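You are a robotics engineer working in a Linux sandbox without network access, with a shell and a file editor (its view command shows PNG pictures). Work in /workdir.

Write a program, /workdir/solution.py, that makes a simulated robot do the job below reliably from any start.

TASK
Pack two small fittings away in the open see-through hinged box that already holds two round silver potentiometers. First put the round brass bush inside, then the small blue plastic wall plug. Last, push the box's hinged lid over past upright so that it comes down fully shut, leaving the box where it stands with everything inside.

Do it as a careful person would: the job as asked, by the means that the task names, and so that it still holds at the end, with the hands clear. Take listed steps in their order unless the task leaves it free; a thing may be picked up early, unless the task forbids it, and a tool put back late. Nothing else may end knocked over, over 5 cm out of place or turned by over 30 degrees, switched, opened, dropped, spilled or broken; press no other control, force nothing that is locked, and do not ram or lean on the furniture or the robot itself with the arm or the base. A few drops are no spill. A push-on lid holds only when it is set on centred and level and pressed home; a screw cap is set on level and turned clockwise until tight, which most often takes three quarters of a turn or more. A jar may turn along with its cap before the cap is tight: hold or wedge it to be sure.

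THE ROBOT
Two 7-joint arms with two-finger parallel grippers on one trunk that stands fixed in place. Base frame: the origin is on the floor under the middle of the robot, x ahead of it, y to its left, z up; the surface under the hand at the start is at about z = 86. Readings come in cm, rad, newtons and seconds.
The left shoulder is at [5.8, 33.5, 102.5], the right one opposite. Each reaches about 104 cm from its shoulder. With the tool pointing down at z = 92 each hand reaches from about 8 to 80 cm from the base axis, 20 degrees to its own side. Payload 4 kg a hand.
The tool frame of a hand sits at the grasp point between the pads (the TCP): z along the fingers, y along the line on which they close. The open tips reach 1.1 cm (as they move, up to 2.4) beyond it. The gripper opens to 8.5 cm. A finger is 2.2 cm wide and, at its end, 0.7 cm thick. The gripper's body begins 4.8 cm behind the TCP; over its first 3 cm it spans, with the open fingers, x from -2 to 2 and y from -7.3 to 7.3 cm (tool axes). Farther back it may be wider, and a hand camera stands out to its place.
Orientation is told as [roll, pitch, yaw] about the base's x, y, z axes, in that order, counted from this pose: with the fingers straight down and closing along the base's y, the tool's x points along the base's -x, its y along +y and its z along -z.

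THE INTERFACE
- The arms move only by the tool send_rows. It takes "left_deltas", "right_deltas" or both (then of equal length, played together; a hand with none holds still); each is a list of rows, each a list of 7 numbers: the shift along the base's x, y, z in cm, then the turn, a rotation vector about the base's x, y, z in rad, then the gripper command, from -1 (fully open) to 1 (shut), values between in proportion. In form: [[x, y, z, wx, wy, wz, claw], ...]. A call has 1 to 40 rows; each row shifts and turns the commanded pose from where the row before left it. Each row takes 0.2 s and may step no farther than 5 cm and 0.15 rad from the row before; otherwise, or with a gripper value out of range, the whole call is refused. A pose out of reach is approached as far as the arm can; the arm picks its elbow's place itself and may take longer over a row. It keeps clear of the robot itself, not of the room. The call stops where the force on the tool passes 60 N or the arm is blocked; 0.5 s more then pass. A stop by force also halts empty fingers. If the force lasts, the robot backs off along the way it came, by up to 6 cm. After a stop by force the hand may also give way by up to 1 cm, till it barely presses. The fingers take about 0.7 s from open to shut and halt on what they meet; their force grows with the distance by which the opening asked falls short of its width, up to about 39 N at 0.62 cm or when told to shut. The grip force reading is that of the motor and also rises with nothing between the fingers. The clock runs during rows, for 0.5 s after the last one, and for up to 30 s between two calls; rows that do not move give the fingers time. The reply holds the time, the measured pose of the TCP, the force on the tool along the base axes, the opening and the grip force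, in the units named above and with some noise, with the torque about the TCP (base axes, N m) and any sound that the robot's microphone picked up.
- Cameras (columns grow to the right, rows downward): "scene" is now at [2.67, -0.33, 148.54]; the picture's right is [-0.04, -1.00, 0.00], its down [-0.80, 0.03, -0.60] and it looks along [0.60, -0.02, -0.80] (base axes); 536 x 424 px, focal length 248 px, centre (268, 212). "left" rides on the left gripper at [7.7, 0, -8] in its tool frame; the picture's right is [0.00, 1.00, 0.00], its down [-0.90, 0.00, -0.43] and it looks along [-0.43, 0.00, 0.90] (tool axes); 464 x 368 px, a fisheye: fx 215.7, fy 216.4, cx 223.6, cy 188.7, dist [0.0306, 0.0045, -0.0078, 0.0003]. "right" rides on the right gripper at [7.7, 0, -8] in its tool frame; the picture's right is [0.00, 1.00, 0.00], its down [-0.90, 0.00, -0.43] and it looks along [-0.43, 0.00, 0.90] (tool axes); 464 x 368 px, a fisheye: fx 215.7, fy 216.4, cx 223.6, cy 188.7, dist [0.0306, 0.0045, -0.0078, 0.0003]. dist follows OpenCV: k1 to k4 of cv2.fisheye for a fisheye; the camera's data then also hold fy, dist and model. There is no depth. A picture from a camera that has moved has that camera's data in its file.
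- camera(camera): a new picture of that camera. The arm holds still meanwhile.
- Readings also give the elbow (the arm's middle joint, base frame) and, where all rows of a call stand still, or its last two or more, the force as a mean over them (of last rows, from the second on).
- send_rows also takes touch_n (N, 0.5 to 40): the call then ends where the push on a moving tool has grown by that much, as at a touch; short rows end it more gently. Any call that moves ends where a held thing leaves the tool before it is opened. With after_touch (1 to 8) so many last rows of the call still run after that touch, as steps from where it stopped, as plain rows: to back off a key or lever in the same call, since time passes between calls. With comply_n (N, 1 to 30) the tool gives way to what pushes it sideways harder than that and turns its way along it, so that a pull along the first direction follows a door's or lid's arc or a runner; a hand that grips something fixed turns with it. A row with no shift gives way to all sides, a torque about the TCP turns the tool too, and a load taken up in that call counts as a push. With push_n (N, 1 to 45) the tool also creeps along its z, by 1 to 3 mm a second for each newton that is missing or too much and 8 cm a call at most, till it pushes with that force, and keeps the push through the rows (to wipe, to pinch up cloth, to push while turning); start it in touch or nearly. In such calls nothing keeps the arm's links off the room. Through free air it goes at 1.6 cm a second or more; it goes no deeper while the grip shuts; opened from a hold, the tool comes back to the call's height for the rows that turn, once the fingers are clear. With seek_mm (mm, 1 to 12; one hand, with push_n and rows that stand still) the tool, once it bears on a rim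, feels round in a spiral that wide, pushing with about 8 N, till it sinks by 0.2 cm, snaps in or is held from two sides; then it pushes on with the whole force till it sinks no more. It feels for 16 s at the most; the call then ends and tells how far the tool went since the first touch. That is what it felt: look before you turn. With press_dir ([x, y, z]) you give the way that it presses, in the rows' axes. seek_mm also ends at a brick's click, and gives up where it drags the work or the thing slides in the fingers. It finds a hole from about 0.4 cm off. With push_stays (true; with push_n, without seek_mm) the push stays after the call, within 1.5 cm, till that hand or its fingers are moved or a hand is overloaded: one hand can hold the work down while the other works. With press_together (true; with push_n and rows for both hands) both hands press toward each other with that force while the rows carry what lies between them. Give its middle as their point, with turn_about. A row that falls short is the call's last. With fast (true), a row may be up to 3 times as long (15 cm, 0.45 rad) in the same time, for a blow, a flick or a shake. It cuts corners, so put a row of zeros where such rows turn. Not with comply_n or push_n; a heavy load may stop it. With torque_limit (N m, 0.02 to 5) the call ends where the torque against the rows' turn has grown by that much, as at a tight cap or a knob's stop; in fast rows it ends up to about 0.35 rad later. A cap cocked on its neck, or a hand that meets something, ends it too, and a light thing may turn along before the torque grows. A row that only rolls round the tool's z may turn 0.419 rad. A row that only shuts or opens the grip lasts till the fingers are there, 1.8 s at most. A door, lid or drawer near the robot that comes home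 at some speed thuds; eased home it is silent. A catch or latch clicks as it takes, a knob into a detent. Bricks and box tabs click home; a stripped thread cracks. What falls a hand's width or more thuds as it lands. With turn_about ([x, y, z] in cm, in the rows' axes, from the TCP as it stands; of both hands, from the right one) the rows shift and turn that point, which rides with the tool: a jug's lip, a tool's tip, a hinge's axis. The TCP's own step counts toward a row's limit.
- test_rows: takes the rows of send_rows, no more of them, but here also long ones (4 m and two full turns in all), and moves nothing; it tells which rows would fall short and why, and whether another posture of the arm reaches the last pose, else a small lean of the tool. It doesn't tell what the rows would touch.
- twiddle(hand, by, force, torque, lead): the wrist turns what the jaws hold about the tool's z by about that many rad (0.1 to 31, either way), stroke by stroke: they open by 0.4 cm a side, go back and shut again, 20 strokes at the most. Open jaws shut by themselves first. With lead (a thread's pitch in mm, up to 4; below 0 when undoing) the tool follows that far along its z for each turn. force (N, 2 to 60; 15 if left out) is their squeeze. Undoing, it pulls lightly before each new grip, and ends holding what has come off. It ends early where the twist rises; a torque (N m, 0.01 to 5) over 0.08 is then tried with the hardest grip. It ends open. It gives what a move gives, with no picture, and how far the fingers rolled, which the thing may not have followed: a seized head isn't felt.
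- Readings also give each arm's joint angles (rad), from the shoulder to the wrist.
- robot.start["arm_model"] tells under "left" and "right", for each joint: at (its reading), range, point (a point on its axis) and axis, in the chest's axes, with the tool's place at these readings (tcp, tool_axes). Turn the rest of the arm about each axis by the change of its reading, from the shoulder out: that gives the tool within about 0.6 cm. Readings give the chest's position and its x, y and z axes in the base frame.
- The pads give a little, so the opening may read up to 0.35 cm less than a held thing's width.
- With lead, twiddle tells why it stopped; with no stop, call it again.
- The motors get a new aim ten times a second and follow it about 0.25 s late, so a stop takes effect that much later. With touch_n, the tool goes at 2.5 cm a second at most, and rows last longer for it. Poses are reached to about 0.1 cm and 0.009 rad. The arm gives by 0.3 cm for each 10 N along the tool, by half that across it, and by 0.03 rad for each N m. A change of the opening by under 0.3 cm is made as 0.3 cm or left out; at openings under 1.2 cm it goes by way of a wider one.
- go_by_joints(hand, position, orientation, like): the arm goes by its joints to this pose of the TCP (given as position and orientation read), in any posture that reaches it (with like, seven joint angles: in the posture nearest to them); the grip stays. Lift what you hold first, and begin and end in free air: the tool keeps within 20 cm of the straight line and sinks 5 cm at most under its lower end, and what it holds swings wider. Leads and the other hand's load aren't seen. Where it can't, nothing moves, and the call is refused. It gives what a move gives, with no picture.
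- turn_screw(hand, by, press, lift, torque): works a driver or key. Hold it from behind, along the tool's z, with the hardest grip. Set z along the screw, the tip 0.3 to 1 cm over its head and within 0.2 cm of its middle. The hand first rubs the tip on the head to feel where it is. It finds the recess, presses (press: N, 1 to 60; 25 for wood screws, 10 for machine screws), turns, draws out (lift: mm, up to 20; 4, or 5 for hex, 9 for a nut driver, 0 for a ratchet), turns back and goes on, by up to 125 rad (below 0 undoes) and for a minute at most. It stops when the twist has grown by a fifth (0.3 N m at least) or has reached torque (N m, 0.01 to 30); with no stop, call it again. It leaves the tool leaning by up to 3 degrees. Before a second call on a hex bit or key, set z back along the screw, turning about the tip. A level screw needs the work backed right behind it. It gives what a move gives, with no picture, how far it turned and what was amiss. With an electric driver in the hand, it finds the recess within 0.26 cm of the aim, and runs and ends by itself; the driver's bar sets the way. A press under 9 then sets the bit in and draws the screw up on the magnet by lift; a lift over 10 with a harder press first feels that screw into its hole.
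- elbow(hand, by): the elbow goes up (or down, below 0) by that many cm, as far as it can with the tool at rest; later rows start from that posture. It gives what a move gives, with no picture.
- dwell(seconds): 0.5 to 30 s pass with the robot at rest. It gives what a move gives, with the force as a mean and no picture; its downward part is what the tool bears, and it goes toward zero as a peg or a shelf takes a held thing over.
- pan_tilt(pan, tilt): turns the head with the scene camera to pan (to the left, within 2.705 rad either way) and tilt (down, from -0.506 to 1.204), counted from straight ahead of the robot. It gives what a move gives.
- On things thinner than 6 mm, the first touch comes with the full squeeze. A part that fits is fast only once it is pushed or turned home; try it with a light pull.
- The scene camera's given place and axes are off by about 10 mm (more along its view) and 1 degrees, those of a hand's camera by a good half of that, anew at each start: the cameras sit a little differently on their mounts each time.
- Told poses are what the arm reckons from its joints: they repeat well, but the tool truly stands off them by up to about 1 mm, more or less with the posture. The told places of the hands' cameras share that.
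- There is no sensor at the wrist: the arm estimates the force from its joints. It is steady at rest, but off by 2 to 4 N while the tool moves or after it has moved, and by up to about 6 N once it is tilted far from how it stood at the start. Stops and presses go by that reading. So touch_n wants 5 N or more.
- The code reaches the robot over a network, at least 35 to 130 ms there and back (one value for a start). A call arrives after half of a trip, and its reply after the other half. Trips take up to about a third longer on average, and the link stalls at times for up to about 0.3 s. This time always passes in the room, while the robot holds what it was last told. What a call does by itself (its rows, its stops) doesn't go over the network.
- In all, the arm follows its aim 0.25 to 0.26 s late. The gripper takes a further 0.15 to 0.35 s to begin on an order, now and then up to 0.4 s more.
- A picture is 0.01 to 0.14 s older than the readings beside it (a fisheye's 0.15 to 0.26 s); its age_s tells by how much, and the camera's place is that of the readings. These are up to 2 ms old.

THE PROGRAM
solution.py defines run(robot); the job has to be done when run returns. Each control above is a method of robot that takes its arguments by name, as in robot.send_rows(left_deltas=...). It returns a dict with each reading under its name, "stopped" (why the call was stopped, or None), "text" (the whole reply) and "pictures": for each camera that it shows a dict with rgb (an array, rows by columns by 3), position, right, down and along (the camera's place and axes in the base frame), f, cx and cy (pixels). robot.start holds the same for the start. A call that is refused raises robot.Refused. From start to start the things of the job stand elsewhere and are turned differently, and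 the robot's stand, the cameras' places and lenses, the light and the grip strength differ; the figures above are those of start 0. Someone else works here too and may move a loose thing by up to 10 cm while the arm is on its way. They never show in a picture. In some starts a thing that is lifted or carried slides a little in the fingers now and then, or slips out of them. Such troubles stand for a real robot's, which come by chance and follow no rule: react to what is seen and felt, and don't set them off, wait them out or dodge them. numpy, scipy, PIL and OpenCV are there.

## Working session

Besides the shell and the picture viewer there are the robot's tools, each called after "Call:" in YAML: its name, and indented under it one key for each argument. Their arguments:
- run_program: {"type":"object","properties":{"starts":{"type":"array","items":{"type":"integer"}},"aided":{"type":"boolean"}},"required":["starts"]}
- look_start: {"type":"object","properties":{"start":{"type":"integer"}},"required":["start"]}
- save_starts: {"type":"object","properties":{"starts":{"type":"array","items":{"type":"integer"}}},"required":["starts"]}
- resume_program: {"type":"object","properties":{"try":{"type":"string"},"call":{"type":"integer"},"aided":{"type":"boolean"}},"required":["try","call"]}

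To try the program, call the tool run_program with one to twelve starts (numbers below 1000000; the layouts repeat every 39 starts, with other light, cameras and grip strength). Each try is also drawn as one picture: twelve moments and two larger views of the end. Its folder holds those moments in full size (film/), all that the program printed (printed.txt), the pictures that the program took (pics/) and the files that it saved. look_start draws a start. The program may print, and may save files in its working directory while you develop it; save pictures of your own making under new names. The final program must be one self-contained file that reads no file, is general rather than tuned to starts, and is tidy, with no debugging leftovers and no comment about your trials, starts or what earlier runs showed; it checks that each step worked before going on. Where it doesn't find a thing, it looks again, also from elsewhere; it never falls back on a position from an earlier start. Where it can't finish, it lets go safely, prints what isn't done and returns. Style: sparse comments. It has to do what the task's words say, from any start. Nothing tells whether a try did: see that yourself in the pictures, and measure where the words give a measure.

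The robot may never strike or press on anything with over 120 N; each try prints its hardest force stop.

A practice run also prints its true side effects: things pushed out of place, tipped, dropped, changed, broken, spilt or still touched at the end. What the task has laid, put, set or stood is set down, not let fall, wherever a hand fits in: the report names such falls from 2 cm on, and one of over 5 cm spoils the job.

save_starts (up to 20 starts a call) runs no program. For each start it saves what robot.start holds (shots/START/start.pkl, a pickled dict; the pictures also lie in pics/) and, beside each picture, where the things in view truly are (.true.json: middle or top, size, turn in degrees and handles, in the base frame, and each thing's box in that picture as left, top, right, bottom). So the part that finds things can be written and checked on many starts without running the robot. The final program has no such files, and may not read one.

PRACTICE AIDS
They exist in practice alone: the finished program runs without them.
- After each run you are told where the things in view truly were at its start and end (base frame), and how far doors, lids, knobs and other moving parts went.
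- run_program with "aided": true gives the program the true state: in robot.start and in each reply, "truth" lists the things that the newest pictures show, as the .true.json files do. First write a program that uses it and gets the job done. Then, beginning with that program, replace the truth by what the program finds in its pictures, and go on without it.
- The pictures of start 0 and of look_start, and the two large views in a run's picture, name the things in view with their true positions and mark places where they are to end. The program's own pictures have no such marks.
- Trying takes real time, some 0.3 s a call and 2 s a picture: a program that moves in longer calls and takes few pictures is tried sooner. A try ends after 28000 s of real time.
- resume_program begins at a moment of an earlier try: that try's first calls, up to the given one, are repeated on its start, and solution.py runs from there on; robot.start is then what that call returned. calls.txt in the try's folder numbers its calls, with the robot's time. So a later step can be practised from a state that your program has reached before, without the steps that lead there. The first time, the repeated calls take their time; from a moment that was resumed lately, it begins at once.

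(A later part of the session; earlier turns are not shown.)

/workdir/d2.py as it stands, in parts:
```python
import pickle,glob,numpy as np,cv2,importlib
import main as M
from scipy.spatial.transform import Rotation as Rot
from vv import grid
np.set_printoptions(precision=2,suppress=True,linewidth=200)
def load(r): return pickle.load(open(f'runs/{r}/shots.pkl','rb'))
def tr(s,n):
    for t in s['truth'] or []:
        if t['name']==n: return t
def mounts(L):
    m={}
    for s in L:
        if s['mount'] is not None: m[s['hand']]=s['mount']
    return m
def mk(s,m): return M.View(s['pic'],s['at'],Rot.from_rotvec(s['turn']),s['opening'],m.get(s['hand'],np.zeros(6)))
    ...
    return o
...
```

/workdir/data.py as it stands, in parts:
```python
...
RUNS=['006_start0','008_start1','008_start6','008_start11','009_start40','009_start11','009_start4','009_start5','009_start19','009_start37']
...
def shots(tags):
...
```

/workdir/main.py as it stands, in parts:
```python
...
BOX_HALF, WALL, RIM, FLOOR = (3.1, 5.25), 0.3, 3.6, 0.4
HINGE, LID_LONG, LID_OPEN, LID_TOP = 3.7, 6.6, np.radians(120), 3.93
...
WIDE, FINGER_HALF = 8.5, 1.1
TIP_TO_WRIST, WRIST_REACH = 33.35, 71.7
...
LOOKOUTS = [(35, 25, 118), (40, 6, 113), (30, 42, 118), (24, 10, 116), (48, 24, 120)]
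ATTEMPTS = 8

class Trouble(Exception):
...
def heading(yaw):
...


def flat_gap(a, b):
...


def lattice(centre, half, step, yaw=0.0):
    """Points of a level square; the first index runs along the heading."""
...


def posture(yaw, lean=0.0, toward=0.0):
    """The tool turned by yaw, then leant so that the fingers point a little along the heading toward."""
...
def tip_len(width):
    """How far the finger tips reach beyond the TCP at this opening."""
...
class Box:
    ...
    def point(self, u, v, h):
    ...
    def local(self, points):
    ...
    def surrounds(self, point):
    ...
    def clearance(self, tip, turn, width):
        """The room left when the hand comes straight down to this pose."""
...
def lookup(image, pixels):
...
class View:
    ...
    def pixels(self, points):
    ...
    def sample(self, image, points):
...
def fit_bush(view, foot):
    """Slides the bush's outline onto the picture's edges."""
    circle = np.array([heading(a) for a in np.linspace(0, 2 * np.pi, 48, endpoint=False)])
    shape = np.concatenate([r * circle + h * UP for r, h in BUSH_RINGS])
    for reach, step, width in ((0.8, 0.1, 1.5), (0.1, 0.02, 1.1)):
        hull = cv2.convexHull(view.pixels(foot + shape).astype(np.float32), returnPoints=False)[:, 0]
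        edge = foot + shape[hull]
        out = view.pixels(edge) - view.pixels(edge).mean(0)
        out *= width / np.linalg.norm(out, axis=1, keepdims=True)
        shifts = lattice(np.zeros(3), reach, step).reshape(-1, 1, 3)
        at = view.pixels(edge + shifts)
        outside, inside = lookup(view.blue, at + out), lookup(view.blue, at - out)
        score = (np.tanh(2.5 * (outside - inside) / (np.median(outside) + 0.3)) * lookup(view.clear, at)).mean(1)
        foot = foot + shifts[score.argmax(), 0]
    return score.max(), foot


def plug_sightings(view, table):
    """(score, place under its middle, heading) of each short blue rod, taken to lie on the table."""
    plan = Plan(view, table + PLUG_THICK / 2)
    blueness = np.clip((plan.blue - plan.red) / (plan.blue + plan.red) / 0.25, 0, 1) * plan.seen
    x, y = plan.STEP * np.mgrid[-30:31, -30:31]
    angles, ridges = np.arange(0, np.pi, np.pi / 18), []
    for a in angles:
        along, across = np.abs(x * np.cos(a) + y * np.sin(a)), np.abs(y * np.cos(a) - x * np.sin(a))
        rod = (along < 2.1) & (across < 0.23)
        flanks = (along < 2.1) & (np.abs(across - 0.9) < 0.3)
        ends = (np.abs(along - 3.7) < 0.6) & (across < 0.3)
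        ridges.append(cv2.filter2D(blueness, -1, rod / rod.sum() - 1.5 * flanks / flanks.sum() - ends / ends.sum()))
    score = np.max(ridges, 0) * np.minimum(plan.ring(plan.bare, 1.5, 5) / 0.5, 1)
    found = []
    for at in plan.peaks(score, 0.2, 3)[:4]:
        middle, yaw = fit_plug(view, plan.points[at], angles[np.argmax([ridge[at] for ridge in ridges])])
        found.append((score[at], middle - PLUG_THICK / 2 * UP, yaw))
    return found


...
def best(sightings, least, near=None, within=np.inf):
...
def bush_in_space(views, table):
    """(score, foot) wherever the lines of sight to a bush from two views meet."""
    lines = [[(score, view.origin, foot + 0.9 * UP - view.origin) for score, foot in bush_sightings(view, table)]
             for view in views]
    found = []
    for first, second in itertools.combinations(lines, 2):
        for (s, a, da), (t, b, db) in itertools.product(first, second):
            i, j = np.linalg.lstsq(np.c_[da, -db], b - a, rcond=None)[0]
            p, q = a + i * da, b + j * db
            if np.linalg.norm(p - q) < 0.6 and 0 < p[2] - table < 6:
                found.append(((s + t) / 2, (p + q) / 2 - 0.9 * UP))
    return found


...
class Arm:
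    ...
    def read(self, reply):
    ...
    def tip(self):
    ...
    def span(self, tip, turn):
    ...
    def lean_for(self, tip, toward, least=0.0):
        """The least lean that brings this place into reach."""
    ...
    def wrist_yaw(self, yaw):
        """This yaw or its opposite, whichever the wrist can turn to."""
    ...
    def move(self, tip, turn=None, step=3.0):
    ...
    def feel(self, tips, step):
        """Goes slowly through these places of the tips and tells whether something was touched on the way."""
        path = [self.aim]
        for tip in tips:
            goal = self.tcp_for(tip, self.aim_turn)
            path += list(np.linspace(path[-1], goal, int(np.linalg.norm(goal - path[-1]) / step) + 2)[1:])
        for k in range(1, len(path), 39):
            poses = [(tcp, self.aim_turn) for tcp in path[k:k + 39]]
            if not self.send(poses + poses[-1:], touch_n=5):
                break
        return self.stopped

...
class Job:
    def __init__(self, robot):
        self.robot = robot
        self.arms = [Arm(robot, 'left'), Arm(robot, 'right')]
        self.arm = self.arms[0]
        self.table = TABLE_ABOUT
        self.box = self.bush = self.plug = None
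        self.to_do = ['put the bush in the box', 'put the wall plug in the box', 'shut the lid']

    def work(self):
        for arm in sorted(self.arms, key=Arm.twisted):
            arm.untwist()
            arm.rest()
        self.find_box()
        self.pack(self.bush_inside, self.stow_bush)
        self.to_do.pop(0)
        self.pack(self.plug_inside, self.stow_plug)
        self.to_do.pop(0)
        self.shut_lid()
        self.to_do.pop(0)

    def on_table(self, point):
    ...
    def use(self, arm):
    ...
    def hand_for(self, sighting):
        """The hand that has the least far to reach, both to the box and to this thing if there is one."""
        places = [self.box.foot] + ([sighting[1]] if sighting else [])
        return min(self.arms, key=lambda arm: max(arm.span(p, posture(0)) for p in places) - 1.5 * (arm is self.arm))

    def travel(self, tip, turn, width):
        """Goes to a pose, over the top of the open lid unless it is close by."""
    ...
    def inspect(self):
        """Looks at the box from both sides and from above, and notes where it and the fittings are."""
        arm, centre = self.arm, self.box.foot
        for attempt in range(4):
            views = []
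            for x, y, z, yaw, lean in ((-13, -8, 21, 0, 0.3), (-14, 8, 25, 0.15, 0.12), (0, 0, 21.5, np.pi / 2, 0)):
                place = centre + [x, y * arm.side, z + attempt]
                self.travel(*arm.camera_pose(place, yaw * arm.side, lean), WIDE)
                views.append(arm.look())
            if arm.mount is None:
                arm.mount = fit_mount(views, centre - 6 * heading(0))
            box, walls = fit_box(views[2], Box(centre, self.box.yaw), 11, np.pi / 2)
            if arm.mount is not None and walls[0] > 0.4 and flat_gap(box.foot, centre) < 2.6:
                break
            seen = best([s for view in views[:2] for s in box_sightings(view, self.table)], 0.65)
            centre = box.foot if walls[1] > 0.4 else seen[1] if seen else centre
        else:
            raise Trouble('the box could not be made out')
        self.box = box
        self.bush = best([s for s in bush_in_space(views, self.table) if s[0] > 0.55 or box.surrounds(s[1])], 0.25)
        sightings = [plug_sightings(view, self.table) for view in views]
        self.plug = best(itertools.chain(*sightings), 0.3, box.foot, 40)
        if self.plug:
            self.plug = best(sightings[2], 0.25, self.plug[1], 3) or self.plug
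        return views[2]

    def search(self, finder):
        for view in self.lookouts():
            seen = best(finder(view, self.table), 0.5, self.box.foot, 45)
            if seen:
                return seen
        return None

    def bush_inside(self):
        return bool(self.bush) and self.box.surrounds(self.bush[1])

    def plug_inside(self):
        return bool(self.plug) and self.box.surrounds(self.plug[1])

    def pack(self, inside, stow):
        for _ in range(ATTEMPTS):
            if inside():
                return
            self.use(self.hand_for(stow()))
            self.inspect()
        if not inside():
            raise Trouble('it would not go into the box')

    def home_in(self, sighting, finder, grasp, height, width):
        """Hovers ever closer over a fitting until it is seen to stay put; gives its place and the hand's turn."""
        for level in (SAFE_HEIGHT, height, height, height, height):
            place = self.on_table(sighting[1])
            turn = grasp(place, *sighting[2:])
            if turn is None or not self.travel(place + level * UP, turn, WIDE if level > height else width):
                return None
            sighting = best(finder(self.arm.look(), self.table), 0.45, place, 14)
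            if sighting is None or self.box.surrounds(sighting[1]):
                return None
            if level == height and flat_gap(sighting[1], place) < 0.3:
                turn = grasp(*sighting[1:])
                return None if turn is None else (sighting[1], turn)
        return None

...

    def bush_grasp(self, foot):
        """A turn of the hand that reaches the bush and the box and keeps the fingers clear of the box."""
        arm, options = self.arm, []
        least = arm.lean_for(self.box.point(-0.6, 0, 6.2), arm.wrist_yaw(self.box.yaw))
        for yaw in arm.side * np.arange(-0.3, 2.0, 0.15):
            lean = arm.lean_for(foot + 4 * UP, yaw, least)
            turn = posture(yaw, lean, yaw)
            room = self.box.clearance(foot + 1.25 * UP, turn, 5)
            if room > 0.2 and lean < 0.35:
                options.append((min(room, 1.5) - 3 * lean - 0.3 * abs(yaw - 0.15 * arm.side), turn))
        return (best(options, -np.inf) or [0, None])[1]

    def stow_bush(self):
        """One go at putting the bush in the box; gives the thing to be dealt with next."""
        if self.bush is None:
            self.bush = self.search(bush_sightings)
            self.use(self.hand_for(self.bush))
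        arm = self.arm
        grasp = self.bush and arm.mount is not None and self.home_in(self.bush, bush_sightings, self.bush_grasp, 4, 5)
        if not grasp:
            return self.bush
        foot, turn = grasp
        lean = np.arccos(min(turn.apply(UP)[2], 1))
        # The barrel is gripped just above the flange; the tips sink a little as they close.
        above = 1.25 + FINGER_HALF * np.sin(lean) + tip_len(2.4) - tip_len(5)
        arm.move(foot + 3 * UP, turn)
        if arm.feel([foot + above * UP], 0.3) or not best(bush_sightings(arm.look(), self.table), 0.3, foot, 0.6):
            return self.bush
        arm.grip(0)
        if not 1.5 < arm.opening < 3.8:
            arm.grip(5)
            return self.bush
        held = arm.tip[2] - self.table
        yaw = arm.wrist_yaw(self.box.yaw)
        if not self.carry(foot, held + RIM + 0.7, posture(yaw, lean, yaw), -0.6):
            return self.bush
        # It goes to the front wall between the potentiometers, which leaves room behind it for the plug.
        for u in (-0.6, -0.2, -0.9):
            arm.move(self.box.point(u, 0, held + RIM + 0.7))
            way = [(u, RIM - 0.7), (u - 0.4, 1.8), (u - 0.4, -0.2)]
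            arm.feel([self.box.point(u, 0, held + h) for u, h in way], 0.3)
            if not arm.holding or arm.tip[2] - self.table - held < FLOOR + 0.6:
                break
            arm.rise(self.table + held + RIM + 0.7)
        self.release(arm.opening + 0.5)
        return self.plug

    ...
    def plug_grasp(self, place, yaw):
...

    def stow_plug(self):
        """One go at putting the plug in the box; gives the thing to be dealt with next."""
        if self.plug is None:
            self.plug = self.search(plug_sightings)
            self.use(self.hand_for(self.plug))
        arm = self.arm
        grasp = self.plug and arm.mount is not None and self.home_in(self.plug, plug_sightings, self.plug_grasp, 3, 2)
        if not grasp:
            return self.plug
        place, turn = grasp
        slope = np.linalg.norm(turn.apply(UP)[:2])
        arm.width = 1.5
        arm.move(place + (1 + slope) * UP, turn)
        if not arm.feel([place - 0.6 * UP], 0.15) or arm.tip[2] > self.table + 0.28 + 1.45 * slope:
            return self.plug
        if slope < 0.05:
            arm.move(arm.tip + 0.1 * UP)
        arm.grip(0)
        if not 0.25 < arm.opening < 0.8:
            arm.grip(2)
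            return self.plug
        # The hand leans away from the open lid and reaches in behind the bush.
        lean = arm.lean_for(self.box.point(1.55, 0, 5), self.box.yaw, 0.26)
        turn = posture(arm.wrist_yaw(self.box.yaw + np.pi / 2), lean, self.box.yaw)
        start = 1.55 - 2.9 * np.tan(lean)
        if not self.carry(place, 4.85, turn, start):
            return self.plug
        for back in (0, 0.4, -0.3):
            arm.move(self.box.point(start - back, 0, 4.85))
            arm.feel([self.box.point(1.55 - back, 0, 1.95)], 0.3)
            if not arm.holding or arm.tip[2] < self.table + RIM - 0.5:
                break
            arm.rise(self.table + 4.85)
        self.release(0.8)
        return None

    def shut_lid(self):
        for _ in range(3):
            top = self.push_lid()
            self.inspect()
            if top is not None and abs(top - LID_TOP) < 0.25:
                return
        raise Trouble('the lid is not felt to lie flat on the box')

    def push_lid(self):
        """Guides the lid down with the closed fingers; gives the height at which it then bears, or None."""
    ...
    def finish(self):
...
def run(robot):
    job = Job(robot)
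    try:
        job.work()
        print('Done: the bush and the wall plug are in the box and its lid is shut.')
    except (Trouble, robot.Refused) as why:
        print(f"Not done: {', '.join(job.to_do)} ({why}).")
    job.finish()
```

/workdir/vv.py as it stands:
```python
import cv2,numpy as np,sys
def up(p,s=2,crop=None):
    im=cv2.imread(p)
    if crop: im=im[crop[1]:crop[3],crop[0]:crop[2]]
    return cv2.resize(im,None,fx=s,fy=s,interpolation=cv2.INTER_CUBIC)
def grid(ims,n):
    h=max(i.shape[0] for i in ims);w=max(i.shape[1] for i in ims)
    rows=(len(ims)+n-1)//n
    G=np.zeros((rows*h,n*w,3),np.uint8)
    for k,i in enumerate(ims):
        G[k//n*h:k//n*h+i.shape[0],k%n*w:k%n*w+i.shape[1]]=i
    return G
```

```bash
cd /workdir && cat >> d2.py <<'E'
from data import RUNS as OLD
_OM=pickle.load(open('mounts.pkl','rb'))
def allshots(new=None,old=True):
    if old:
        for r in OLD:
            if r in('008_start11','008_start1'): continue
            for k,s in enumerate(load(r)):
                yield r,k,s['tag'],s,{h:_OM[(r,h)] for h in('left','right') if (r,h) in _OM}
    for p in sorted(glob.glob('runs/*/shots.pkl')):
        r=p.split('/')[1]
        if int(r[:3])<10 or (new and not any(r.startswith(n) for n in new)): continue
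        L=load(r);m=mounts(L);n=0
        for k,s in enumerate(L):
            t=s['tag'].split('<')[0]
            if t=='inspect': t+=str(n%3); n+=1
            if t=='home_in' or t=='carry': t+=s['tag'].split('<')[1][4:]
            if s['truth']: yield r,k,t,s,m
def where(s,name):
    t=tr(s,name); b=tr(s,'clear parts box'); l=tr(s,'clear box lid')
    if t is None: return None
    if b and abs(t['centre'][0]-b['centre'][0])<3 and abs(t['centre'][1]-b['centre'][1])<5.2:
        return 'air' if t['foot_top_z'][0]>88.4 else 'lid' if l and l['now']<20 else 'in'
    return 'table' if t['foot_top_z'][0]<86.15 else 'air'
E
cat > e3.py <<'E'
from d2 import *
import sys,collections
what=sys.argv[1]; name={'bush':'brass guide bush','plug':'blue wall plug'}[what]
tags=sys.argv[2:]
E=collections.defaultdict(list);miss=collections.defaultdict(list);B=[]
for r,k,tag,s,m in allshots():
    if tags and tag not in tags: continue
    w=where(s,name)
    if w in(None,'air'): continue
    t=tr(s,name); v=mk(s,m); c=np.array(t['centre'])
    vis=v.sample(v.clear,(c+[[0,2,0],[0,-2,0],[0,0,0]])[None]).min()>.99 and np.linalg.norm(v.origin-c)<50
    S=(M.bush_sightings if what=='bush' else M.plug_sightings)(v,t['foot_top_z'][0])
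    good=[g for g in S if M.flat_gap(g[1],c)<2.5]
    B+=[(round(float(g[0]),2),r,k,tuple((g[1]-c)[:2].round().tolist())) for g in S if M.flat_gap(g[1],c)>=2.5]
    if good: g=M.best(good,-9); E[tag,w].append([g[0],M.flat_gap(g[1],c)])
    elif vis: miss[tag,w].append((r,k))
for key in sorted(set(E)|set(miss)):
    e=np.array(E[key]).reshape(-1,2)
    print(key,len(e),'score',np.percentile(e[:,0],[0,50,100]) if len(e) else '','err',np.percentile(e[:,1],[50,90,100]) if len(e) else '','missed',miss[key])
print(sorted(B)[::-1][:8])
E
python - <<'E'
s=open('main.py').read()
s=s.replace("""    blueness = np.clip((plan.blue - plan.red) / (plan.blue + plan.red) / 0.25, 0, 1) * plan.seen
""","""    blueness = np.clip((plan.blue - plan.red) / (plan.blue + plan.red) / 0.25, 0, 1)
    blueness *= plan.seen & (plan.blue > 0.3)
""")
open('main.py','w').write(s)
E
(time python e3.py plug survey cal0 cal1 cal2 plug0 plug1 plug2 plug_in lid0 lid3 inspect0 inspect1 inspect2 home_in_plug lookouts) > v/p.txt 2>&1 &
time python e3.py bush survey cal0 cal1 cal2 bush0 bush1 bush2 bush_in plug_in lid3 inspect0 inspect1 inspect2 home_in_bush stow_bush; wait; cat v/p.txt
```

```text
('bush0', 'in') 2 score [0.64 0.65 0.66] err [0.21 0.26 0.27] missed []
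('bush0', 'table') 10 score [0.66 0.78 0.84] err [0.08 0.17 0.24] missed []
('bush1', 'in') 2 score [0.69 0.7  0.72] err [0.15 0.18 0.19] missed []
('bush1', 'table') 10 score [0.78 0.8  0.84] err [0.07 0.13 0.22] missed []
('bush2', 'in') 2 score [0.63 0.67 0.71] err [0.41 0.57 0.61] missed []
('bush2', 'table') 10 score [0.77 0.8  0.84] err [0.06 0.19 0.22] missed []
('bush_in', 'in') 8 score [0.56 0.6  0.69] err [0.08 0.2  0.2 ] missed []
('cal0', 'in') 4 score [0.56 0.67 0.71] err [0.04 0.07 0.07] missed []
('cal0', 'table') 8 score [0.84 0.86 0.89] err [0.11 0.2  0.31] missed []
('cal1', 'in') 4 score [0.57 0.62 0.66] err [0.1  0.13 0.14] missed []
('cal1', 'table') 8 score [0.86 0.87 0.9 ] err [0.11 0.2  0.32] missed []
('cal2', 'in') 1 score [0.1 0.1 0.1] err [0.97 0.97 0.97] missed [('008_start6', 30), ('009_start4', 17), ('009_start37', 17)]
('cal2', 'table') 6 score [0.82 0.85 0.87] err [0.08 0.13 0.15] missed []
('home_in_bush', 'table') 5 score [0.75 0.8  0.86] err [0.1  0.19 0.2 ] missed []
('inspect0', 'in') 4 score [0.4  0.54 0.64] err [0.2  0.34 0.36] missed []
('inspect0', 'lid') 2 score [0.38 0.41 0.43] err [0.2  0.24 0.25] missed []
('inspect0', 'table') 3 score [0.85 0.9  0.91] err [0.08 0.26 0.31] missed []
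('inspect1', 'in') 4 score [0.42 0.55 0.6 ] err [0.23 0.29 0.29] missed []
('inspect1', 'lid') 2 score [0.36 0.39 0.43] err [0.15 0.15 0.15] missed []
('inspect1', 'table') 3 score [0.83 0.87 0.87] err [0.1  0.23 0.26] missed []
('inspect2', 'in') 4 score [0.11 0.13 0.15] err [1.04 1.09 1.11] missed []
('inspect2', 'lid') 1 score [0.14 0.14 0.14] err [1.01 1.01 1.01] missed [('010_start2', 20)]
('inspect2', 'table') 3 score [0.82 0.86 0.88] err [0.05 0.2  0.24] missed []
('lid3', 'in') 1 score [0.49 0.49 0.49] err [0.19 0.19 0.19] missed []
('lid3', 'lid') 7 score [0.32 0.44 0.56] err [0.13 0.21 0.23] missed []
('plug_in', 'in') 1 score [0.13 0.13 0.13] err [1.06 1.06 1.06] missed [('008_start6', 40), ('009_start40', 24), ('009_start11', 36), ('009_start4', 27), ('009_start5', 23), ('009_start19', 24), ('009_start37', 27)]
('stow_bush', 'table') 2 score [0.79 0.79 0.79] err [0.15 0.19 0.21] missed []
('survey', 'table') 12 score [0.45 0.84 0.91] err [0.22 0.49 0.98] missed []
[(0.81, '006_start0', 6, (-4.0, -0.0)), (0.48, '010_start7', 3, (33.0, 19.0)), (0.44, '010_start7', 8, (25.0, 23.0)), (0.44, '010_start7', 6, (-2.0, 1.0)), (0.44, '010_start7', 6, (-2.0, 1.0)), (0.39, '009_start40', 0, (-19.0, 14.0)), (0.36, '009_start40', 2, (-17.0, -18.0)), (0.33, '009_start40', 1, (-17.0, -19.0))]
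('cal0', 'table') 12 score [0.42 0.62 0.85] err [0.16 0.39 0.45] missed []
('cal1', 'table') 12 score [0.7  0.82 0.91] err [0.16 0.43 0.48] missed []
('cal2', 'table') 6 score [0.62 0.77 0.89] err [0.13 0.2  0.22] missed []
('home_in_plug', 'table') 4 score [0.77 0.87 0.92] err [0.1  0.15 0.16] missed []
('inspect0', 'in') 2 score [0.77 0.85 0.93] err [0.13 0.15 0.16] missed []
('inspect0', 'lid') 2 score [0.63 0.72 0.81] err [0.15 0.16 0.17] missed []
('inspect0', 'table') 5 score [0.75 0.85 0.89] err [0.08 0.14 0.15] missed []
('inspect1', 'in') 2 score [0.77 0.81 0.86] err [0.32 0.36 0.37] missed []
('inspect1', 'lid') 2 score [0.72 0.78 0.83] err [0.27 0.36 0.38] missed []
('inspect1', 'table') 5 score [0.73 0.83 0.88] err [0.14 0.18 0.19] missed []
('inspect2', 'in') 2 score [0.74 0.81 0.87] err [0.2  0.3  0.33] missed []
('inspect2', 'lid') 2 score [0.25 0.29 0.34] err [0.08 0.09 0.09] missed []
('inspect2', 'table') 1 score [0.87 0.87 0.87] err [0.12 0.12 0.12] missed []
('lid0', 'in') 8 score [0.65 0.73 0.84] err [0.55 0.64 0.69] missed []
('lid3', 'in') 1 score [0.76 0.76 0.76] err [0.41 0.41 0.41] missed []
('lid3', 'lid') 7 score [0.55 0.65 0.89] err [0.17 0.32 0.34] missed []
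('lookouts', 'table') 3 score [0.39 0.4  0.63] err [0.24 0.55 0.63] missed []
('plug0', 'table') 8 score [0.72 0.84 0.9 ] err [0.07 0.09 0.11] missed []
('plug1', 'table') 8 score [0.77 0.91 0.94] err [0.1  0.23 0.26] missed []
('plug2', 'table') 8 score [0.55 0.79 0.97] err [0.14 0.23 0.25] missed []
('plug_in', 'in') 8 score [0.45 0.59 0.83] err [0.19 0.7  1.2 ] missed []
('survey', 'table') 10 score [0.22 0.44 0.75] err [0.22 0.82 1.23] missed []
[(0.52, '009_start37', 0, (-22.0, 63.0)), (0.34, '009_start5', 24, (18.0, -1.0)), (0.34, '006_start0', 16, (24.0, 10.0)), (0.31, '009_start19', 4, (1.0, 15.0)), (0.27, '009_start37', 28, (32.0, -26.0)), (0.27, '009_start11', 4, (1.0, 15.0)), (0.26, '009_start40', 4, (19.0, 25.0)), (0.26, '009_start11', 37, (38.0, -29.0))]

real	0m44.134s
user	0m42.811s
sys	0m1.402s
real	0m23.465s
user	0m21.130s
sys	0m2.105s
```

```bash
cd /workdir && cat > e4.py <<'E'
from d2 import *
import sys,collections
UP=M.UP
def fit(view,foot,img,k,reach0=0.8):
    circle = np.array([M.heading(a) for a in np.linspace(0, 2 * np.pi, 48, endpoint=False)])
    shape = np.concatenate([r * circle + h * UP for r, h in M.BUSH_RINGS])
    for reach, step, width in ((reach0, 0.1, 1.5), (0.1, 0.02, 1.1)):
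        hull = cv2.convexHull(view.pixels(foot + shape).astype(np.float32), returnPoints=False)[:, 0]
        edge = foot + shape[hull]
        out = view.pixels(edge) - view.pixels(edge).mean(0)
        out *= k*width / np.linalg.norm(out, axis=1, keepdims=True)
        shifts = M.lattice(np.zeros(3), reach, step).reshape(-1, 1, 3)
        at = view.pixels(edge + shifts)
        outside, inside = M.lookup(img, at + out), M.lookup(img, at - out)
        score = (np.tanh(2.5 * (outside - inside) / (np.median(outside) + 0.3)) * M.lookup(view.clear, at)).mean(1)
        foot = foot + shifts[score.argmax(), 0]
    return score.max(), foot
def imgs(v):
    r,g,b=np.moveaxis(cv2.GaussianBlur(v.tone,(0,0),0.5),2,0)
    bg=np.minimum(b/g,1.0).astype(np.float32)
    return {'blue':(v.blue,1),'bg':(bg,1),'bg1.4':(bg,1.4),'mix':((bg*np.minimum(b,1)**0.5).astype(np.float32),1),'bgo':(np.minimum(bg+np.maximum(r/g-1.25,0),1).astype(np.float32),1.2)}
E=collections.defaultdict(list)
rng=np.random.default_rng(0)
for r,k,tag,s,m in allshots():
    if tag not in 'cal0 cal1 cal2 bush0 bush1 bush2 bush_in plug_in lid3 inspect0 inspect1 inspect2 home_in_bush stow_bush'.split(): continue
    w=where(s,'brass guide bush')
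    if w in(None,'air'): continue
    t=tr(s,'brass guide bush'); v=mk(s,m); c=np.array(t['centre'])
    if v.sample(v.clear,(c+[[0,2,0],[0,-2,0],[0,0,0]])[None]).min()<.99: continue
    if w!='table': w+='-top' if tag in('cal2','inspect2','plug_in') else '-side'
    elif tag[:4] in('bush','home','stow'): w='hover'
    for z in ({86.0,t['foot_top_z'][0]}):
      d=c-v.origin; cc=v.origin+d*(z+0.9-v.origin[2])/d[2]-0.9*UP
      g=cc+[*rng.normal(0,0.25,2),0]
      for n,(im,kk) in imgs(v).items():
        sc,f=fit(v,g,im,kk); E[w,n].append([sc,M.flat_gap(f,cc)])
for key in sorted(E):
    e=np.array(E[key]); print(key,len(e),'score',np.percentile(e[:,0],[0,50,100]),'err',np.percentile(e[:,1],[50,90,100]))
E
python e4.py
```

```text
('hover', 'bg') 37 score [0.4  0.52 0.63] err [0.1  0.21 0.26]
('hover', 'bg1.4') 37 score [0.53 0.6  0.71] err [0.09 0.21 0.27]
('hover', 'bgo') 37 score [0.44 0.53 0.65] err [0.09 0.21 0.27]
('hover', 'blue') 37 score [0.65 0.8  0.87] err [0.08 0.21 0.25]
('hover', 'mix') 37 score [0.68 0.76 0.82] err [0.08 0.21 0.26]
('in-side', 'bg') 62 score [0.38 0.48 0.55] err [0.11 0.32 0.67]
('in-side', 'bg1.4') 62 score [0.46 0.56 0.61] err [0.11 0.31 0.63]
('in-side', 'bgo') 62 score [0.41 0.52 0.6 ] err [0.1  0.32 0.65]
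('in-side', 'blue') 62 score [0.41 0.61 0.72] err [0.12 0.31 1.09]
('in-side', 'mix') 62 score [0.52 0.64 0.72] err [0.11 0.28 0.62]
('in-top', 'bg') 32 score [0.08 0.18 0.29] err [0.15 0.26 0.31]
('in-top', 'bg1.4') 32 score [0.09 0.21 0.37] err [0.17 0.24 0.27]
('in-top', 'bgo') 32 score [0.08 0.2  0.33] err [0.17 0.26 0.33]
('in-top', 'blue') 32 score [0.14 0.21 0.26] err [0.97 1.05 1.12]
('in-top', 'mix') 32 score [0.11 0.19 0.28] err [0.82 1.03 1.04]
('lid-side', 'bg') 22 score [0.28 0.4  0.44] err [0.1  0.22 0.33]
('lid-side', 'bg1.4') 22 score [0.35 0.48 0.51] err [0.1  0.23 0.3 ]
('lid-side', 'bgo') 22 score [0.32 0.45 0.48] err [0.09 0.22 0.32]
('lid-side', 'blue') 22 score [0.35 0.44 0.55] err [0.15 0.24 0.99]
('lid-side', 'mix') 22 score [0.43 0.51 0.6 ] err [0.11 0.21 0.28]
('lid-top', 'bg') 4 score [0.21 0.23 0.29] err [0.16 0.18 0.19]
('lid-top', 'bg1.4') 4 score [0.26 0.29 0.37] err [0.1  0.19 0.21]
('lid-top', 'bgo') 4 score [0.23 0.26 0.34] err [0.11 0.2  0.21]
('lid-top', 'blue') 4 score [0.21 0.21 0.22] err [1.04 1.08 1.09]
('lid-top', 'mix') 4 score [0.17 0.21 0.24] err [0.26 0.83 1.07]
('table', 'bg') 31 score [0.42 0.57 0.65] err [0.15 0.29 0.53]
('table', 'bg1.4') 31 score [0.55 0.67 0.74] err [0.12 0.29 0.4 ]
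('table', 'bgo') 31 score [0.48 0.59 0.66] err [0.12 0.31 0.38]
('table', 'blue') 31 score [0.82 0.87 0.91] err [0.1  0.28 0.33]
('table', 'mix') 31 score [0.75 0.82 0.87] err [0.11 0.28 0.32]
```

```bash
cd /workdir && cp main.py main_v1.py && python - <<'E'
s=open('main.py').read()
def rep(a,b):
    global s
    assert s.count(a)==1,(s.count(a),a)
    s=s.replace(a,b)
rep('''    """Slides the bush's outline onto the picture's edges."""
''','''    """Slides the bush's outline onto the edges of what is both yellow and dark."""
    _, green, blue = cv2.split(cv2.GaussianBlur(view.tone, (0, 0), 0.5))
    pale = np.minimum(blue / green, 1) * np.sqrt(np.minimum(blue, 1))
''')
rep("lookup(view.blue, at + out), lookup(view.blue, at - out)","lookup(pale, at + out), lookup(pale, at - out)")
rep("found.append(((s + t) / 2, (p + q) / 2 - 0.9 * UP))","found.append((np.sqrt(max(s * t, 0)), (p + q) / 2 - 0.9 * UP))")
rep("touch_n=5","touch_n=6.5")
rep("ATTEMPTS = 8","ATTEMPTS = 14")
rep('''        self.to_do = ['put the bush in the box', 'put the wall plug in the box', 'shut the lid']
''','''        self.lid_shut = False
''')
rep('''        self.pack(self.bush_inside, self.stow_bush)
        self.to_do.pop(0)
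        self.pack(self.plug_inside, self.stow_plug)
        self.to_do.pop(0)
        self.shut_lid()
        self.to_do.pop(0)
''','''        self.pack()
        self.shut_lid()

    def left_to_do(self):
        steps = {'the bush is not in the box': self.inside(self.bush),
                 'the wall plug is not in the box': self.inside(self.plug), 'the lid is not shut': self.lid_shut}
        return [step for step, done in steps.items() if not done]

    def inside(self, sighting):
        return bool(sighting) and self.box.surrounds(sighting[1])
''')
rep('''        self.box = box
        self.bush = best([s for s in bush_in_space(views, self.table) if s[0] > 0.55 or box.surrounds(s[1])], 0.25)
        sightings = [plug_sightings(view, self.table) for view in views]
        self.plug = best(itertools.chain(*sightings), 0.3, box.foot, 40)
        if self.plug:
            self.plug = best(sightings[2], 0.25, self.plug[1], 3) or self.plug
        return views[2]
''','''        self.box = box
        self.bush = self.likeliest(bush_in_space(views, self.table), self.bush)
        sightings = [plug_sightings(view, self.table) for view in views]
        self.plug = self.likeliest(itertools.chain(*sightings), self.plug)
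        if self.plug:
            self.plug = best(sightings[2], 0.25, self.plug[1], 3) or self.plug
        return views[2]

    def likeliest(self, sightings, before):
        """Things in the box show less clearly; one that was seen in it and shows nowhere now is still there."""
        seen = best([s for s in sightings if s[0] > 0.5 or self.inside(s)], 0.25, self.box.foot, 45)
        return seen or (before if self.inside(before) else None)
''')
rep('''    def bush_inside(self):
        return bool(self.bush) and self.box.surrounds(self.bush[1])

    def plug_inside(self):
        return bool(self.plug) and self.box.surrounds(self.plug[1])

    def pack(self, inside, stow):
        for _ in range(ATTEMPTS):
            if inside():
                return
            self.use(self.hand_for(stow()))
            self.inspect()
        if not inside():
            raise Trouble('it would not go into the box')
''','''    def pack(self):
        for _ in range(ATTEMPTS):
            next_thing = self.stow_plug() if self.inside(self.bush) else self.stow_bush()
            self.use(self.hand_for(next_thing))
            self.inspect()
            if self.inside(self.bush) and self.inside(self.plug):
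                return
        raise Trouble('no try got it in')
''')
rep("if sighting is None or self.box.surrounds(sighting[1]):","if sighting is None or self.inside(sighting):")
rep('''    def stow_plug(self):''','''    def sweep_clear(self, place):
        """Pushes a plug that lies too close to the box's front along that wall and past its corner."""
        arm, box = self.arm, self.box
        u, v, _ = box.local(place)
        way = np.copysign(1, v)
        start, end = (box.point(-BOX_HALF[0] - 1.45, k * way, 0) for k in (abs(v) - 3.8, BOX_HALF[1] + 2))
        turn = posture(arm.wrist_yaw(box.yaw), max(arm.lean_for(p + 2 * UP, box.yaw) for p in (start, end)), box.yaw)
        if u < -BOX_HALF[0] and self.travel(start + 1.2 * UP, turn, 0) and arm.feel([start - 0.6 * UP], 0.15):
            arm.move(arm.tip + 0.1 * UP)
            arm.move(arm.tip + end - start, step=0.6)
            arm.move(arm.tip - 0.5 * way * box.axes[1])

    def stow_plug(self):''')
rep('''            self.use(self.hand_for(self.plug))
        arm = self.arm
''','''            self.use(self.hand_for(self.plug))
        elif self.plug_grasp(*self.plug[1:]) is None:
            self.sweep_clear(self.plug[1])
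            return self.plug
        arm = self.arm
''')
rep('''        start = 1.55 - 2.9 * np.tan(lean)''','''        start = 1.6 - 2.9 * np.tan(lean)''')
rep("lean = arm.lean_for(self.box.point(1.55, 0, 5), self.box.yaw, 0.26)","lean = arm.lean_for(self.box.point(1.6, 0, 5), self.box.yaw, 0.26)")
rep("for back in (0, 0.4, -0.3):","for back in (0, 0.1, 0.5, -0.3):")
rep("arm.feel([self.box.point(1.55 - back, 0, 1.95)], 0.3)","arm.feel([self.box.point(1.6 - back, 0, 1.95)], 0.3)")
rep('''            top = self.push_lid()
            self.inspect()
            if top is not None and abs(top - LID_TOP) < 0.25:
                return
''','''            top = self.push_lid()
            self.lid_shut = top is not None and abs(top - LID_TOP) < 0.25
            self.inspect()
            if self.lid_shut:
                return
''')
rep('''    try:
        job.work()
        print('Done: the bush and the wall plug are in the box and its lid is shut.')
    except (Trouble, robot.Refused) as why:
        print(f"Not done: {', '.join(job.to_do)} ({why}).")
    job.finish()
''','''    for stage in (job.work, job.finish):
        try:
            stage()
        except (Trouble, robot.Refused) as why:
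            print(f'Stopped: {why}.')
    left = job.left_to_do()
    print(f"Not done: {', '.join(left)}." if left else 'Done: both fittings are in the box and its lid is shut.')
''')
open('main.py','w').write(s)
E
cat > e5.py <<'E'
# grasp coverage for displaced things
from d2 import *
import json
class R:
    start={'stopped':None}
    for h in('left','right'):
        start.update({h+'_position':[40,0,110],h+'_orientation':[0,0,0],h+'_opening':8.5,h+'_joint angles':[0]*7})
for bx,by in((67,-7),(67,13),(52,-7),(52,13),(67,3)):
    j=M.Job(R); j.box=M.Box(np.array([bx,by,86.]),0)
    print('box',bx,by)
    for u in np.arange(9,-12,-1.5):
        row=''
        for v in np.arange(25,-27,-1.):
            p=j.box.point(u,v,0)
            if v>0 and np.hypot(u+1,v-15)<=10.1 or (u<-4.7 and u>-8 and -1<v<9.5):
                if abs(u)<4.8 and abs(v)<6.95: row+='#'; continue
                j.arm=j.arms[0]; j.arm=j.hand_for((1,p)); row+='x' if j.bush_grasp(p) is None else j.arm.name[0]
            elif np.hypot(u+3,v+16.3)<=10.1:
                if abs(u)<3.4 and abs(v)<7.55: row+='#'; continue
                j.arm=j.arms[0]; j.arm=j.hand_for((1,p)); t=j.plug_grasp(p,np.pi/2); row+='x' if t is None else j.arm.name[0] if t.apply(M.UP)[2]>0.9999 else str(int(np.arccos(t.apply(M.UP)[2])*20))
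            else: row+='#' if abs(u)<3.1 and abs(v)<5.25 else ' '
        print('%5.1f'%u,row)
E
time python e5.py
```

```text
box 67 -7
  9.0          lll                                        
  7.5      llllllllxxx                                    
  6.0    lllllllllllxxxx                   xxxxrrrrr      
  4.5   lllllllllllllxxxx                rrrrrrrrrrrrrr   
  3.0  lllllllllllllllxxx############   rrrrrrrrrrrrrrrr  
  1.5  lllllllllllllllxxx############  rrrrrrrrrrrrrrrrrr 
  0.0 llllllllllllllrrrxx############ #rrrrrrrrrrrrrrrrrr 
 -1.5 llllllllllllrrrrrxr############ #rrrrrrrrrrrrrrrrrrr
 -3.0  lllllllllrrrrrrrrr############ #rrrrrrrrrrrrrrrrrrr
 -4.5  lllllllrrrrrrrrrrr#            rrrrrrrrrrrrrrrrrrrr
 -6.0   llllrrrrrrrrrrrrrrrrrrrr      rrrrrrrrrrrrrrrrrrr 
 -7.5    lrrrrrrrrrrrrrrrrrrrrrr       rrrrrrrrrrrrrrrrrr 
 -9.0     rrrrrrrrrrrrr                 rrrrrrrrrrrrrrrr  
-10.5        rrrrrrr                     rrrrrrrrrrrrrr   
box 67 13
  9.0          lll                                        
  7.5      lllllllllll                                    
  6.0    lllllllllllllll                   444455562      
  4.5   llllllllllllllllx                22333444555660   
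  3.0  lllllllllllllllllx############   1122223344455566  
  1.5  lllllllllllllllllx############  l00111222334445556 
  0.0 llllllllllllllllllx############ #llll00112222344455 
 -1.5 lllllllllllllllllll############ #llllll0001122234445
 -3.0  llllllllllllllllll############ #lllllllll0011222344
 -4.5  llllllllllllllllll#            llllllllllll00112233
 -6.0   llllllllllllllllllllllll      llllllllllllll00112 
 -7.5    lllllllllllllllllllllll       lllllllllllllll001 
 -9.0     lllllllllllll                 llllllllllllllll  
-10.5        lllllll                     llllllllllllll   
box 52 -7
  9.0          lll                                        
  7.5      lllllllllll                                    
  6.0    lllllllllllllll                   xxxxrrrrr      
  4.5   llllllllllllllllx                rrrrrrrrrrrrrr   
  3.0  lllllllllllllllllx############   rrrrrrrrrrrrrrrr  
  1.5  lllllllllllllllrrx############  rrrrrrrrrrrrrrrrrr 
  0.0 llllllllllllllrrrrx############ #rrrrrrrrrrrrrrrrrr 
 -1.5 llllllllllllrrrrrrr############ #rrrrrrrrrrrrrrrrrrr
 -3.0  llllllllllrrrrrrrr############ #rrrrrrrrrrrrrrrrrrr
 -4.5  llllllllrrrrrrrrrr#            rrrrrrrrrrrrrrrrrrrr
 -6.0   llllllrrrrrrrrrrrrrrrrrr      rrrrrrrrrrrrrrrrrrr 
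 -7.5    lllrrrrrrrrrrrrrrrrrrrr       rrrrrrrrrrrrrrrrrr 
 -9.0     lrrrrrrrrrrrr                 rrrrrrrrrrrrrrrr  
-10.5        rrrrrrr                     rrrrrrrrrrrrrr   
box 52 13
  9.0          lll                                        
  7.5      lllllllllll                                    
  6.0    lllllllllllllll                   lllllllll      
  4.5   llllllllllllllllx                llllllllllllll   
  3.0  lllllllllllllllllx############   llllllllllllllll  
  1.5  lllllllllllllllllx############  llllllllllllllllll 
  0.0 llllllllllllllllllx############ #llllllllllllllllll 
 -1.5 lllllllllllllllllll############ #lllllllllllllllllll
 -3.0  llllllllllllllllll############ #lllllllllllllllllll
 -4.5  llllllllllllllllll#            llllllllllllllllllll
 -6.0   llllllllllllllllllllllll      lllllllllllllllllll 
 -7.5    lllllllllllllllllllllll       llllllllllllllllll 
 -9.0     lllllllllllll                 llllllllllllllll  
-10.5        lllllll                     llllllllllllll   
box 67 3
  9.0          lll                                        
  7.5      lllllllllll                                    
  6.0    lllllllllllllxx                   211110000      
  4.5   llllllllllllllxxx                1xxxx0rrrrrrrr   
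  3.0  lllllllllllllllllx############   000rrrrrrrrrrrrr  
  1.5  lllllllllllllllllx############  rrrrrrrrrrrrrrrrrr 
  0.0 llllllllllllllllllx############ #2rrrrrrrrrrrrrrrrr 
 -1.5 lllllllllllllllllll############ #1222rrrrrrrrrrrrrrr
 -3.0  llllllllllllllllll############ #011222rrrrrrrrrrrrr
 -4.5  llllllllllllllllll#            ll0011223rrrrrrrrrrr
 -6.0   llllllllllllllllllllllll      llll001122rrrrrrrrr 
 -7.5    lllllllllllllllllllllll       lllll001222rrrrrrr 
 -9.0     lllllllllllll                 llllll011223rrrr  
-10.5        lllllll                     lllllll01223rr   
real	0m50.662s
user	0m38.571s
sys	0m12.090s
```

```bash
cd /workdir && python - <<'E'
s=open('main.py').read()
def rep(a,b):
    global s
    assert s.count(a)==1,(s.count(a),a)
    s=s.replace(a,b)
a=s.index("    def bush_grasp(self, foot):"); b=s.index("    def stow_bush(self):")
s=s[:a]+'''    def roomiest(self, tip, width, options):
        """Of these (cost, turn) the turn that reaches and best keeps the hand clear of the box, or None."""
        rooms = [(self.box.clearance(tip, turn, width), cost, turn) for cost, turn in options
                 if self.arm.span(tip + 2 * UP, turn) < WRIST_REACH]
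        return (best([(min(room, 1) - cost, turn) for room, cost, turn in rooms if room > 0.15], -9) or [0, None])[1]

    def bush_lean(self):
        return self.arm.lean_for(self.box.point(-0.6, 0, 6.2), self.arm.wrist_yaw(self.box.yaw))

    def bush_grasp(self, foot):
        """The hand best leans as it will over the box, so that the bush comes down level there."""
        arm, level, options = self.arm, self.bush_lean(), []
        for yaw in arm.side * np.arange(-0.3, 2.8, 0.15):
            for lean in {min(arm.lean_for(foot + 4 * UP, yaw, level), 0.34), level - 0.15, level - 0.3, level + 0.15}:
                options.append((4 * abs(lean - level) + 0.3 * abs(yaw - 0.15 * arm.side), posture(yaw, lean, yaw)))
        return self.roomiest(foot + 1.25 * UP, 5, options)

'''+s[b:]
rep('''        arm = self.arm
        turn = posture(arm.wrist_yaw(yaw), arm.lean_for(place + 3 * UP, 0))
        return turn if self.box.clearance(place, turn, 2) > 0.1 else None
''','''        yaw, lean = self.arm.wrist_yaw(yaw), self.arm.lean_for(place + 3 * UP, 0)
        options = [(4 * abs(tilt), posture(0, lean) * posture(yaw, tilt, yaw)) for tilt in (0, -0.15, 0.15)]
        options += [(4 * tilt, posture(yaw, tilt, yaw + flip)) for tilt in (0.1, 0.2) for flip in (0, np.pi)]
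        return self.roomiest(place, 2, options)
''')
open('main.py','w').write(s)
E
sed -i "s/row+='x' if j.bush_grasp(p) is None else j.arm.name\[0\]/t=j.bush_grasp(p); row+='x' if t is None else j.arm.name[0] if t.apply(M.UP)[2]>0.9999 else str(int(np.arccos(t.apply(M.UP)[2])*20))/; s/for v in np.arange(25,-27,-1.):/for v in np.r_[24,20,16,13:-27:-1.]:/" e5.py; time python e5.py
```

```text
box 67 -7
  9.0   3                                        
  7.5  3336xx                                    
  6.0  3333xxxx                   2222rrrrr      
  4.5  333363xxx                222222rrrrrrrr   
  3.0 33333332xx############   rrrrrrrrrrrrrrrr  
  1.5 33333332xx############  2rrrrrrrrrrrrrrrrr 
  0.0 33333212xx############ #2rrrrrrrrrrrrrrrrr 
 -1.5 333211122r############ #2rrrrrrrrrrrrrrrrrr
 -3.0 3331100rrr############ #rrrrrrrrrrrrrrrrrrr
 -4.5 3310rrrrrr#            rrrrrrrrrrrrrrrrrrrr
 -6.0  31rrrrrrrrrrrrrr      rrrrrrrrrrrrrrrrrrr 
 -7.5  1rrrrrrrrrrrrrrr       rrrrrrrrrrrrrrrrrr 
 -9.0  1rrrrrr                 rrrrrrrrrrrrrrrr  
-10.5   rrr                     rrrrrrrrrrrrrr   
box 67 13
  9.0   1                                        
  7.5  000000                                    
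  6.0  llllllll                   444455562      
  4.5  llllllll2                22333444555660   
  3.0 lllllllll2############   1122223344455566  
  1.5 lllllllll2############  l00111222334445556 
  0.0 lllllllll2############ #2lll00112222344455 
 -1.5 llllllllll############ #2lllll0001122234445
 -3.0 llllllllll############ #lllllllll0011222344
 -4.5 llllllllll#            llllllllllll00112233
 -6.0  llllllllllllllll      llllllllllllll00112 
 -7.5  llllllllllllllll       lllllllllllllll001 
 -9.0  lllllll                 llllllllllllllll  
-10.5   lll                     llllllllllllll   
box 52 -7
  9.0   l                                        
  7.5  llllll                                    
  6.0  llllllll                   2222rrrrr      
  4.5  llllllll2                222222rrrrrrrr   
  3.0 lllllllll2############   rrrrrrrrrrrrrrrr  
  1.5 lllllllrr2############  2rrrrrrrrrrrrrrrrr 
  0.0 lllllrrrr2############ #2rrrrrrrrrrrrrrrrr 
 -1.5 lllrrrrrrr############ #2rrrrrrrrrrrrrrrrrr
 -3.0 lllrrrrrrr############ #rrrrrrrrrrrrrrrrrrr
 -4.5 llrrrrrrrr#            rrrrrrrrrrrrrrrrrrrr
 -6.0  lrrrrrrrrrrrrrrr      rrrrrrrrrrrrrrrrrrr 
 -7.5  lrrrrrrrrrrrrrrr       rrrrrrrrrrrrrrrrrr 
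 -9.0  rrrrrrr                 rrrrrrrrrrrrrrrr  
-10.5   rrr                     rrrrrrrrrrrrrr   
box 52 13
  9.0   l                                        
  7.5  llllll                                    
  6.0  llllllll                   lllllllll      
  4.5  llllllll2                llllllllllllll   
  3.0 lllllllll2############   llllllllllllllll  
  1.5 lllllllll2############  2lllllllllllllllll 
  0.0 lllllllll2############ #2lllllllllllllllll 
 -1.5 llllllllll############ #2llllllllllllllllll
 -3.0 llllllllll############ #lllllllllllllllllll
 -4.5 llllllllll#            llllllllllllllllllll
 -6.0  llllllllllllllll      lllllllllllllllllll 
 -7.5  llllllllllllllll       llllllllllllllllll 
 -9.0  lllllll                 llllllllllllllll  
-10.5   lll                     llllllllllllll   
box 67 3
  9.0   1                                        
  7.5  011222                                    
  6.0  l0011222                   211110000      
  4.5  lllll0222                333222rrrrrrrr   
  3.0 lllllllll2############   000rrrrrrrrrrrrr  
  1.5 lllllllll2############  2rrrrrrrrrrrrrrrrr 
  0.0 lllllllll2############ #2rrrrrrrrrrrrrrrrr 
 -1.5 llllllllll############ #1222rrrrrrrrrrrrrrr
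 -3.0 llllllllll############ #011222rrrrrrrrrrrrr
 -4.5 llllllllll#            ll0011223rrrrrrrrrrr
 -6.0  llllllllllllllll      llll001122rrrrrrrrr 
 -7.5  llllllllllllllll       lllll001222rrrrrrr 
 -9.0  lllllll                 llllll011223rrrr  
-10.5   lll                     lllllll01223rr   
real	2m24.467s
user	1m48.483s
sys	0m36.044s
```

```bash
cd /workdir && python - <<'E'
s=open('main.py').read()
def rep(a,b):
    global s
    assert s.count(a)==1,(s.count(a),a)
    s=s.replace(a,b)
rep('''        yaw, lean = self.arm.wrist_yaw(yaw), self.arm.lean_for(place + 3 * UP, 0)
        options = [(4 * abs(tilt), posture(0, lean) * posture(yaw, tilt, yaw)) for tilt in (0, -0.15, 0.15)]
        options += [(4 * tilt, posture(yaw, tilt, yaw + flip)) for tilt in (0.1, 0.2) for flip in (0, np.pi)]
        return self.roomiest(place, 2, options)
''','''        """If the hand has to lean, then rather along the plug than across it."""
        yaw = self.arm.wrist_yaw(yaw)
        leans = [complex(along, across) for along in 0.08 * np.arange(-3, 4) for across in 0.04 * np.arange(-3, 4)]
        return self.roomiest(place, 2, [(4 * abs(lean.real) + 10 * abs(lean.imag),
                                         posture(yaw, abs(lean), yaw + np.angle(lean))) for lean in leans])
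''')
rep('''        """The hand that has the least far to reach, both to the box and to this thing if there is one."""
        places = [self.box.foot] + ([sighting[1]] if sighting else [])
        return min(self.arms, key=lambda arm: max(arm.span(p, posture(0)) for p in places) - 1.5 * (arm is self.arm))
''','''        """The hand that has the least far to reach, both to the box and to this thing if there is one."""
        poses = [(self.box.foot, posture(0, 0.15))] + ([(sighting[1], posture(0))] if sighting else [])
        return min(self.arms, key=lambda arm: max(arm.span(*pose) for pose in poses) - 1.5 * (arm is self.arm))
''')
rep('''        lean = np.arccos(min(turn.apply(UP)[2], 1))
        # The barrel is gripped just above the flange; the tips sink a little as they close.
        above = 1.25 + FINGER_HALF * np.sin(lean) + tip_len(2.4) - tip_len(5)
''','''        slope = turn.apply(heading(0))[2]
        # The barrel is gripped just above the flange; the tips sink a little as they close.
        above = 1.25 + FINGER_HALF * abs(slope) + tip_len(2.4) - tip_len(5)
''')
rep('''        held = arm.tip[2] - self.table
        yaw = arm.wrist_yaw(self.box.yaw)
''','''        yaw, lean = arm.wrist_yaw(self.box.yaw), max(min(slope, 0.25), self.bush_lean())
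        held = arm.tip[2] - self.table + 1.5 * abs(lean - slope)
''')
rep("way = [(u, RIM - 0.7), (u - 0.4, 1.8), (u - 0.4, -0.2)]","way = [(u, RIM - 0.7), (u - 0.4, 1.8), (u - 0.4, -0.4)]")
open('main.py','w').write(s)
E
sed -i "s/for u in np.arange(9,-12,-1.5)/for u in np.arange(7.5,-9,-2.25)/; s/for bx,by in((67,-7),(67,13),(52,-7),(52,13),(67,3))/for bx,by in((67,-7),(67,13),(67,3),(62,8))/" e5.py; time python e5.py; awk 'length>120' main.py; cat main.py dbg.py > solution.py
```

```text
box 67 -7
  7.5  3336xx                                    
  5.2  333366xx                  rrrrrrrrrrrr    
  3.0 33333332xx############   rrrrrrrrrrrrrrrr  
  0.8 3333333222############ #1rrrrrrrrrrrrrrrrr 
 -1.5 3333333302############ #1rrrrrrrrrrrrrrrrrr
 -3.8 3333333rrr#            rrrrrrrrrrrrrrrrrrrr
 -6.0  333rrrrrrrrrrrrr      rrrrrrrrrrrrrrrrrrr 
 -8.2  33rrrrrr               rrrrrrrrrrrrrrrrr  
box 67 13
  7.5  000000                                    
  5.2  llllllll                  325544234113    
  3.0 lllllllll2############   111444445111rrrr  
  0.8 lllllllll2############ #1ll1113344444rrrrr 
 -1.5 llllllllll############ #1llllll111334444rrr
 -3.8 llllllllll#            llllllllllll11333444
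 -6.0  llllllllllllllll      lllllllllllllll1133 
 -8.2  llllllll               lllllllllllllllll  
box 67 3
  7.5  011222                                    
  5.2  ll001222                  1333111rrrrr    
  3.0 lllllllll2############   11rrrrrrrrrrrrrr  
  0.8 lllllllll2############ #1rrrrrrrrrrrrrrrrr 
 -1.5 llllllllll############ #1rrrrrrrrrrrrrrrrrr
 -3.8 llllllllll#            rrrrrrrrrrrrrrrrrrrr
 -6.0  llllllllllllllll      llllrrrrrrrrrrrrrrr 
 -8.2  llllllll               lllllrrrrrrrrrrrr  
box 62 8
  7.5  llllll                                    
  5.2  llllllll                  rrrrrrrrrrrr    
  3.0 lllllllll2############   lrrrrrrrrrrrrrrr  
  0.8 lllllllll2############ #1llrrrrrrrrrrrrrrr 
 -1.5 llllllllll############ #1lllllrrrrrrrrrrrrr
 -3.8 llllllllll#            llllllllllrrrrrrrrrr
 -6.0  llllllllllllllll      lllllllllllllrrrrrr 
 -8.2  llllllll               llllllllllllllrrr  
real	2m5.244s
user	1m34.770s
sys	0m30.442s
```

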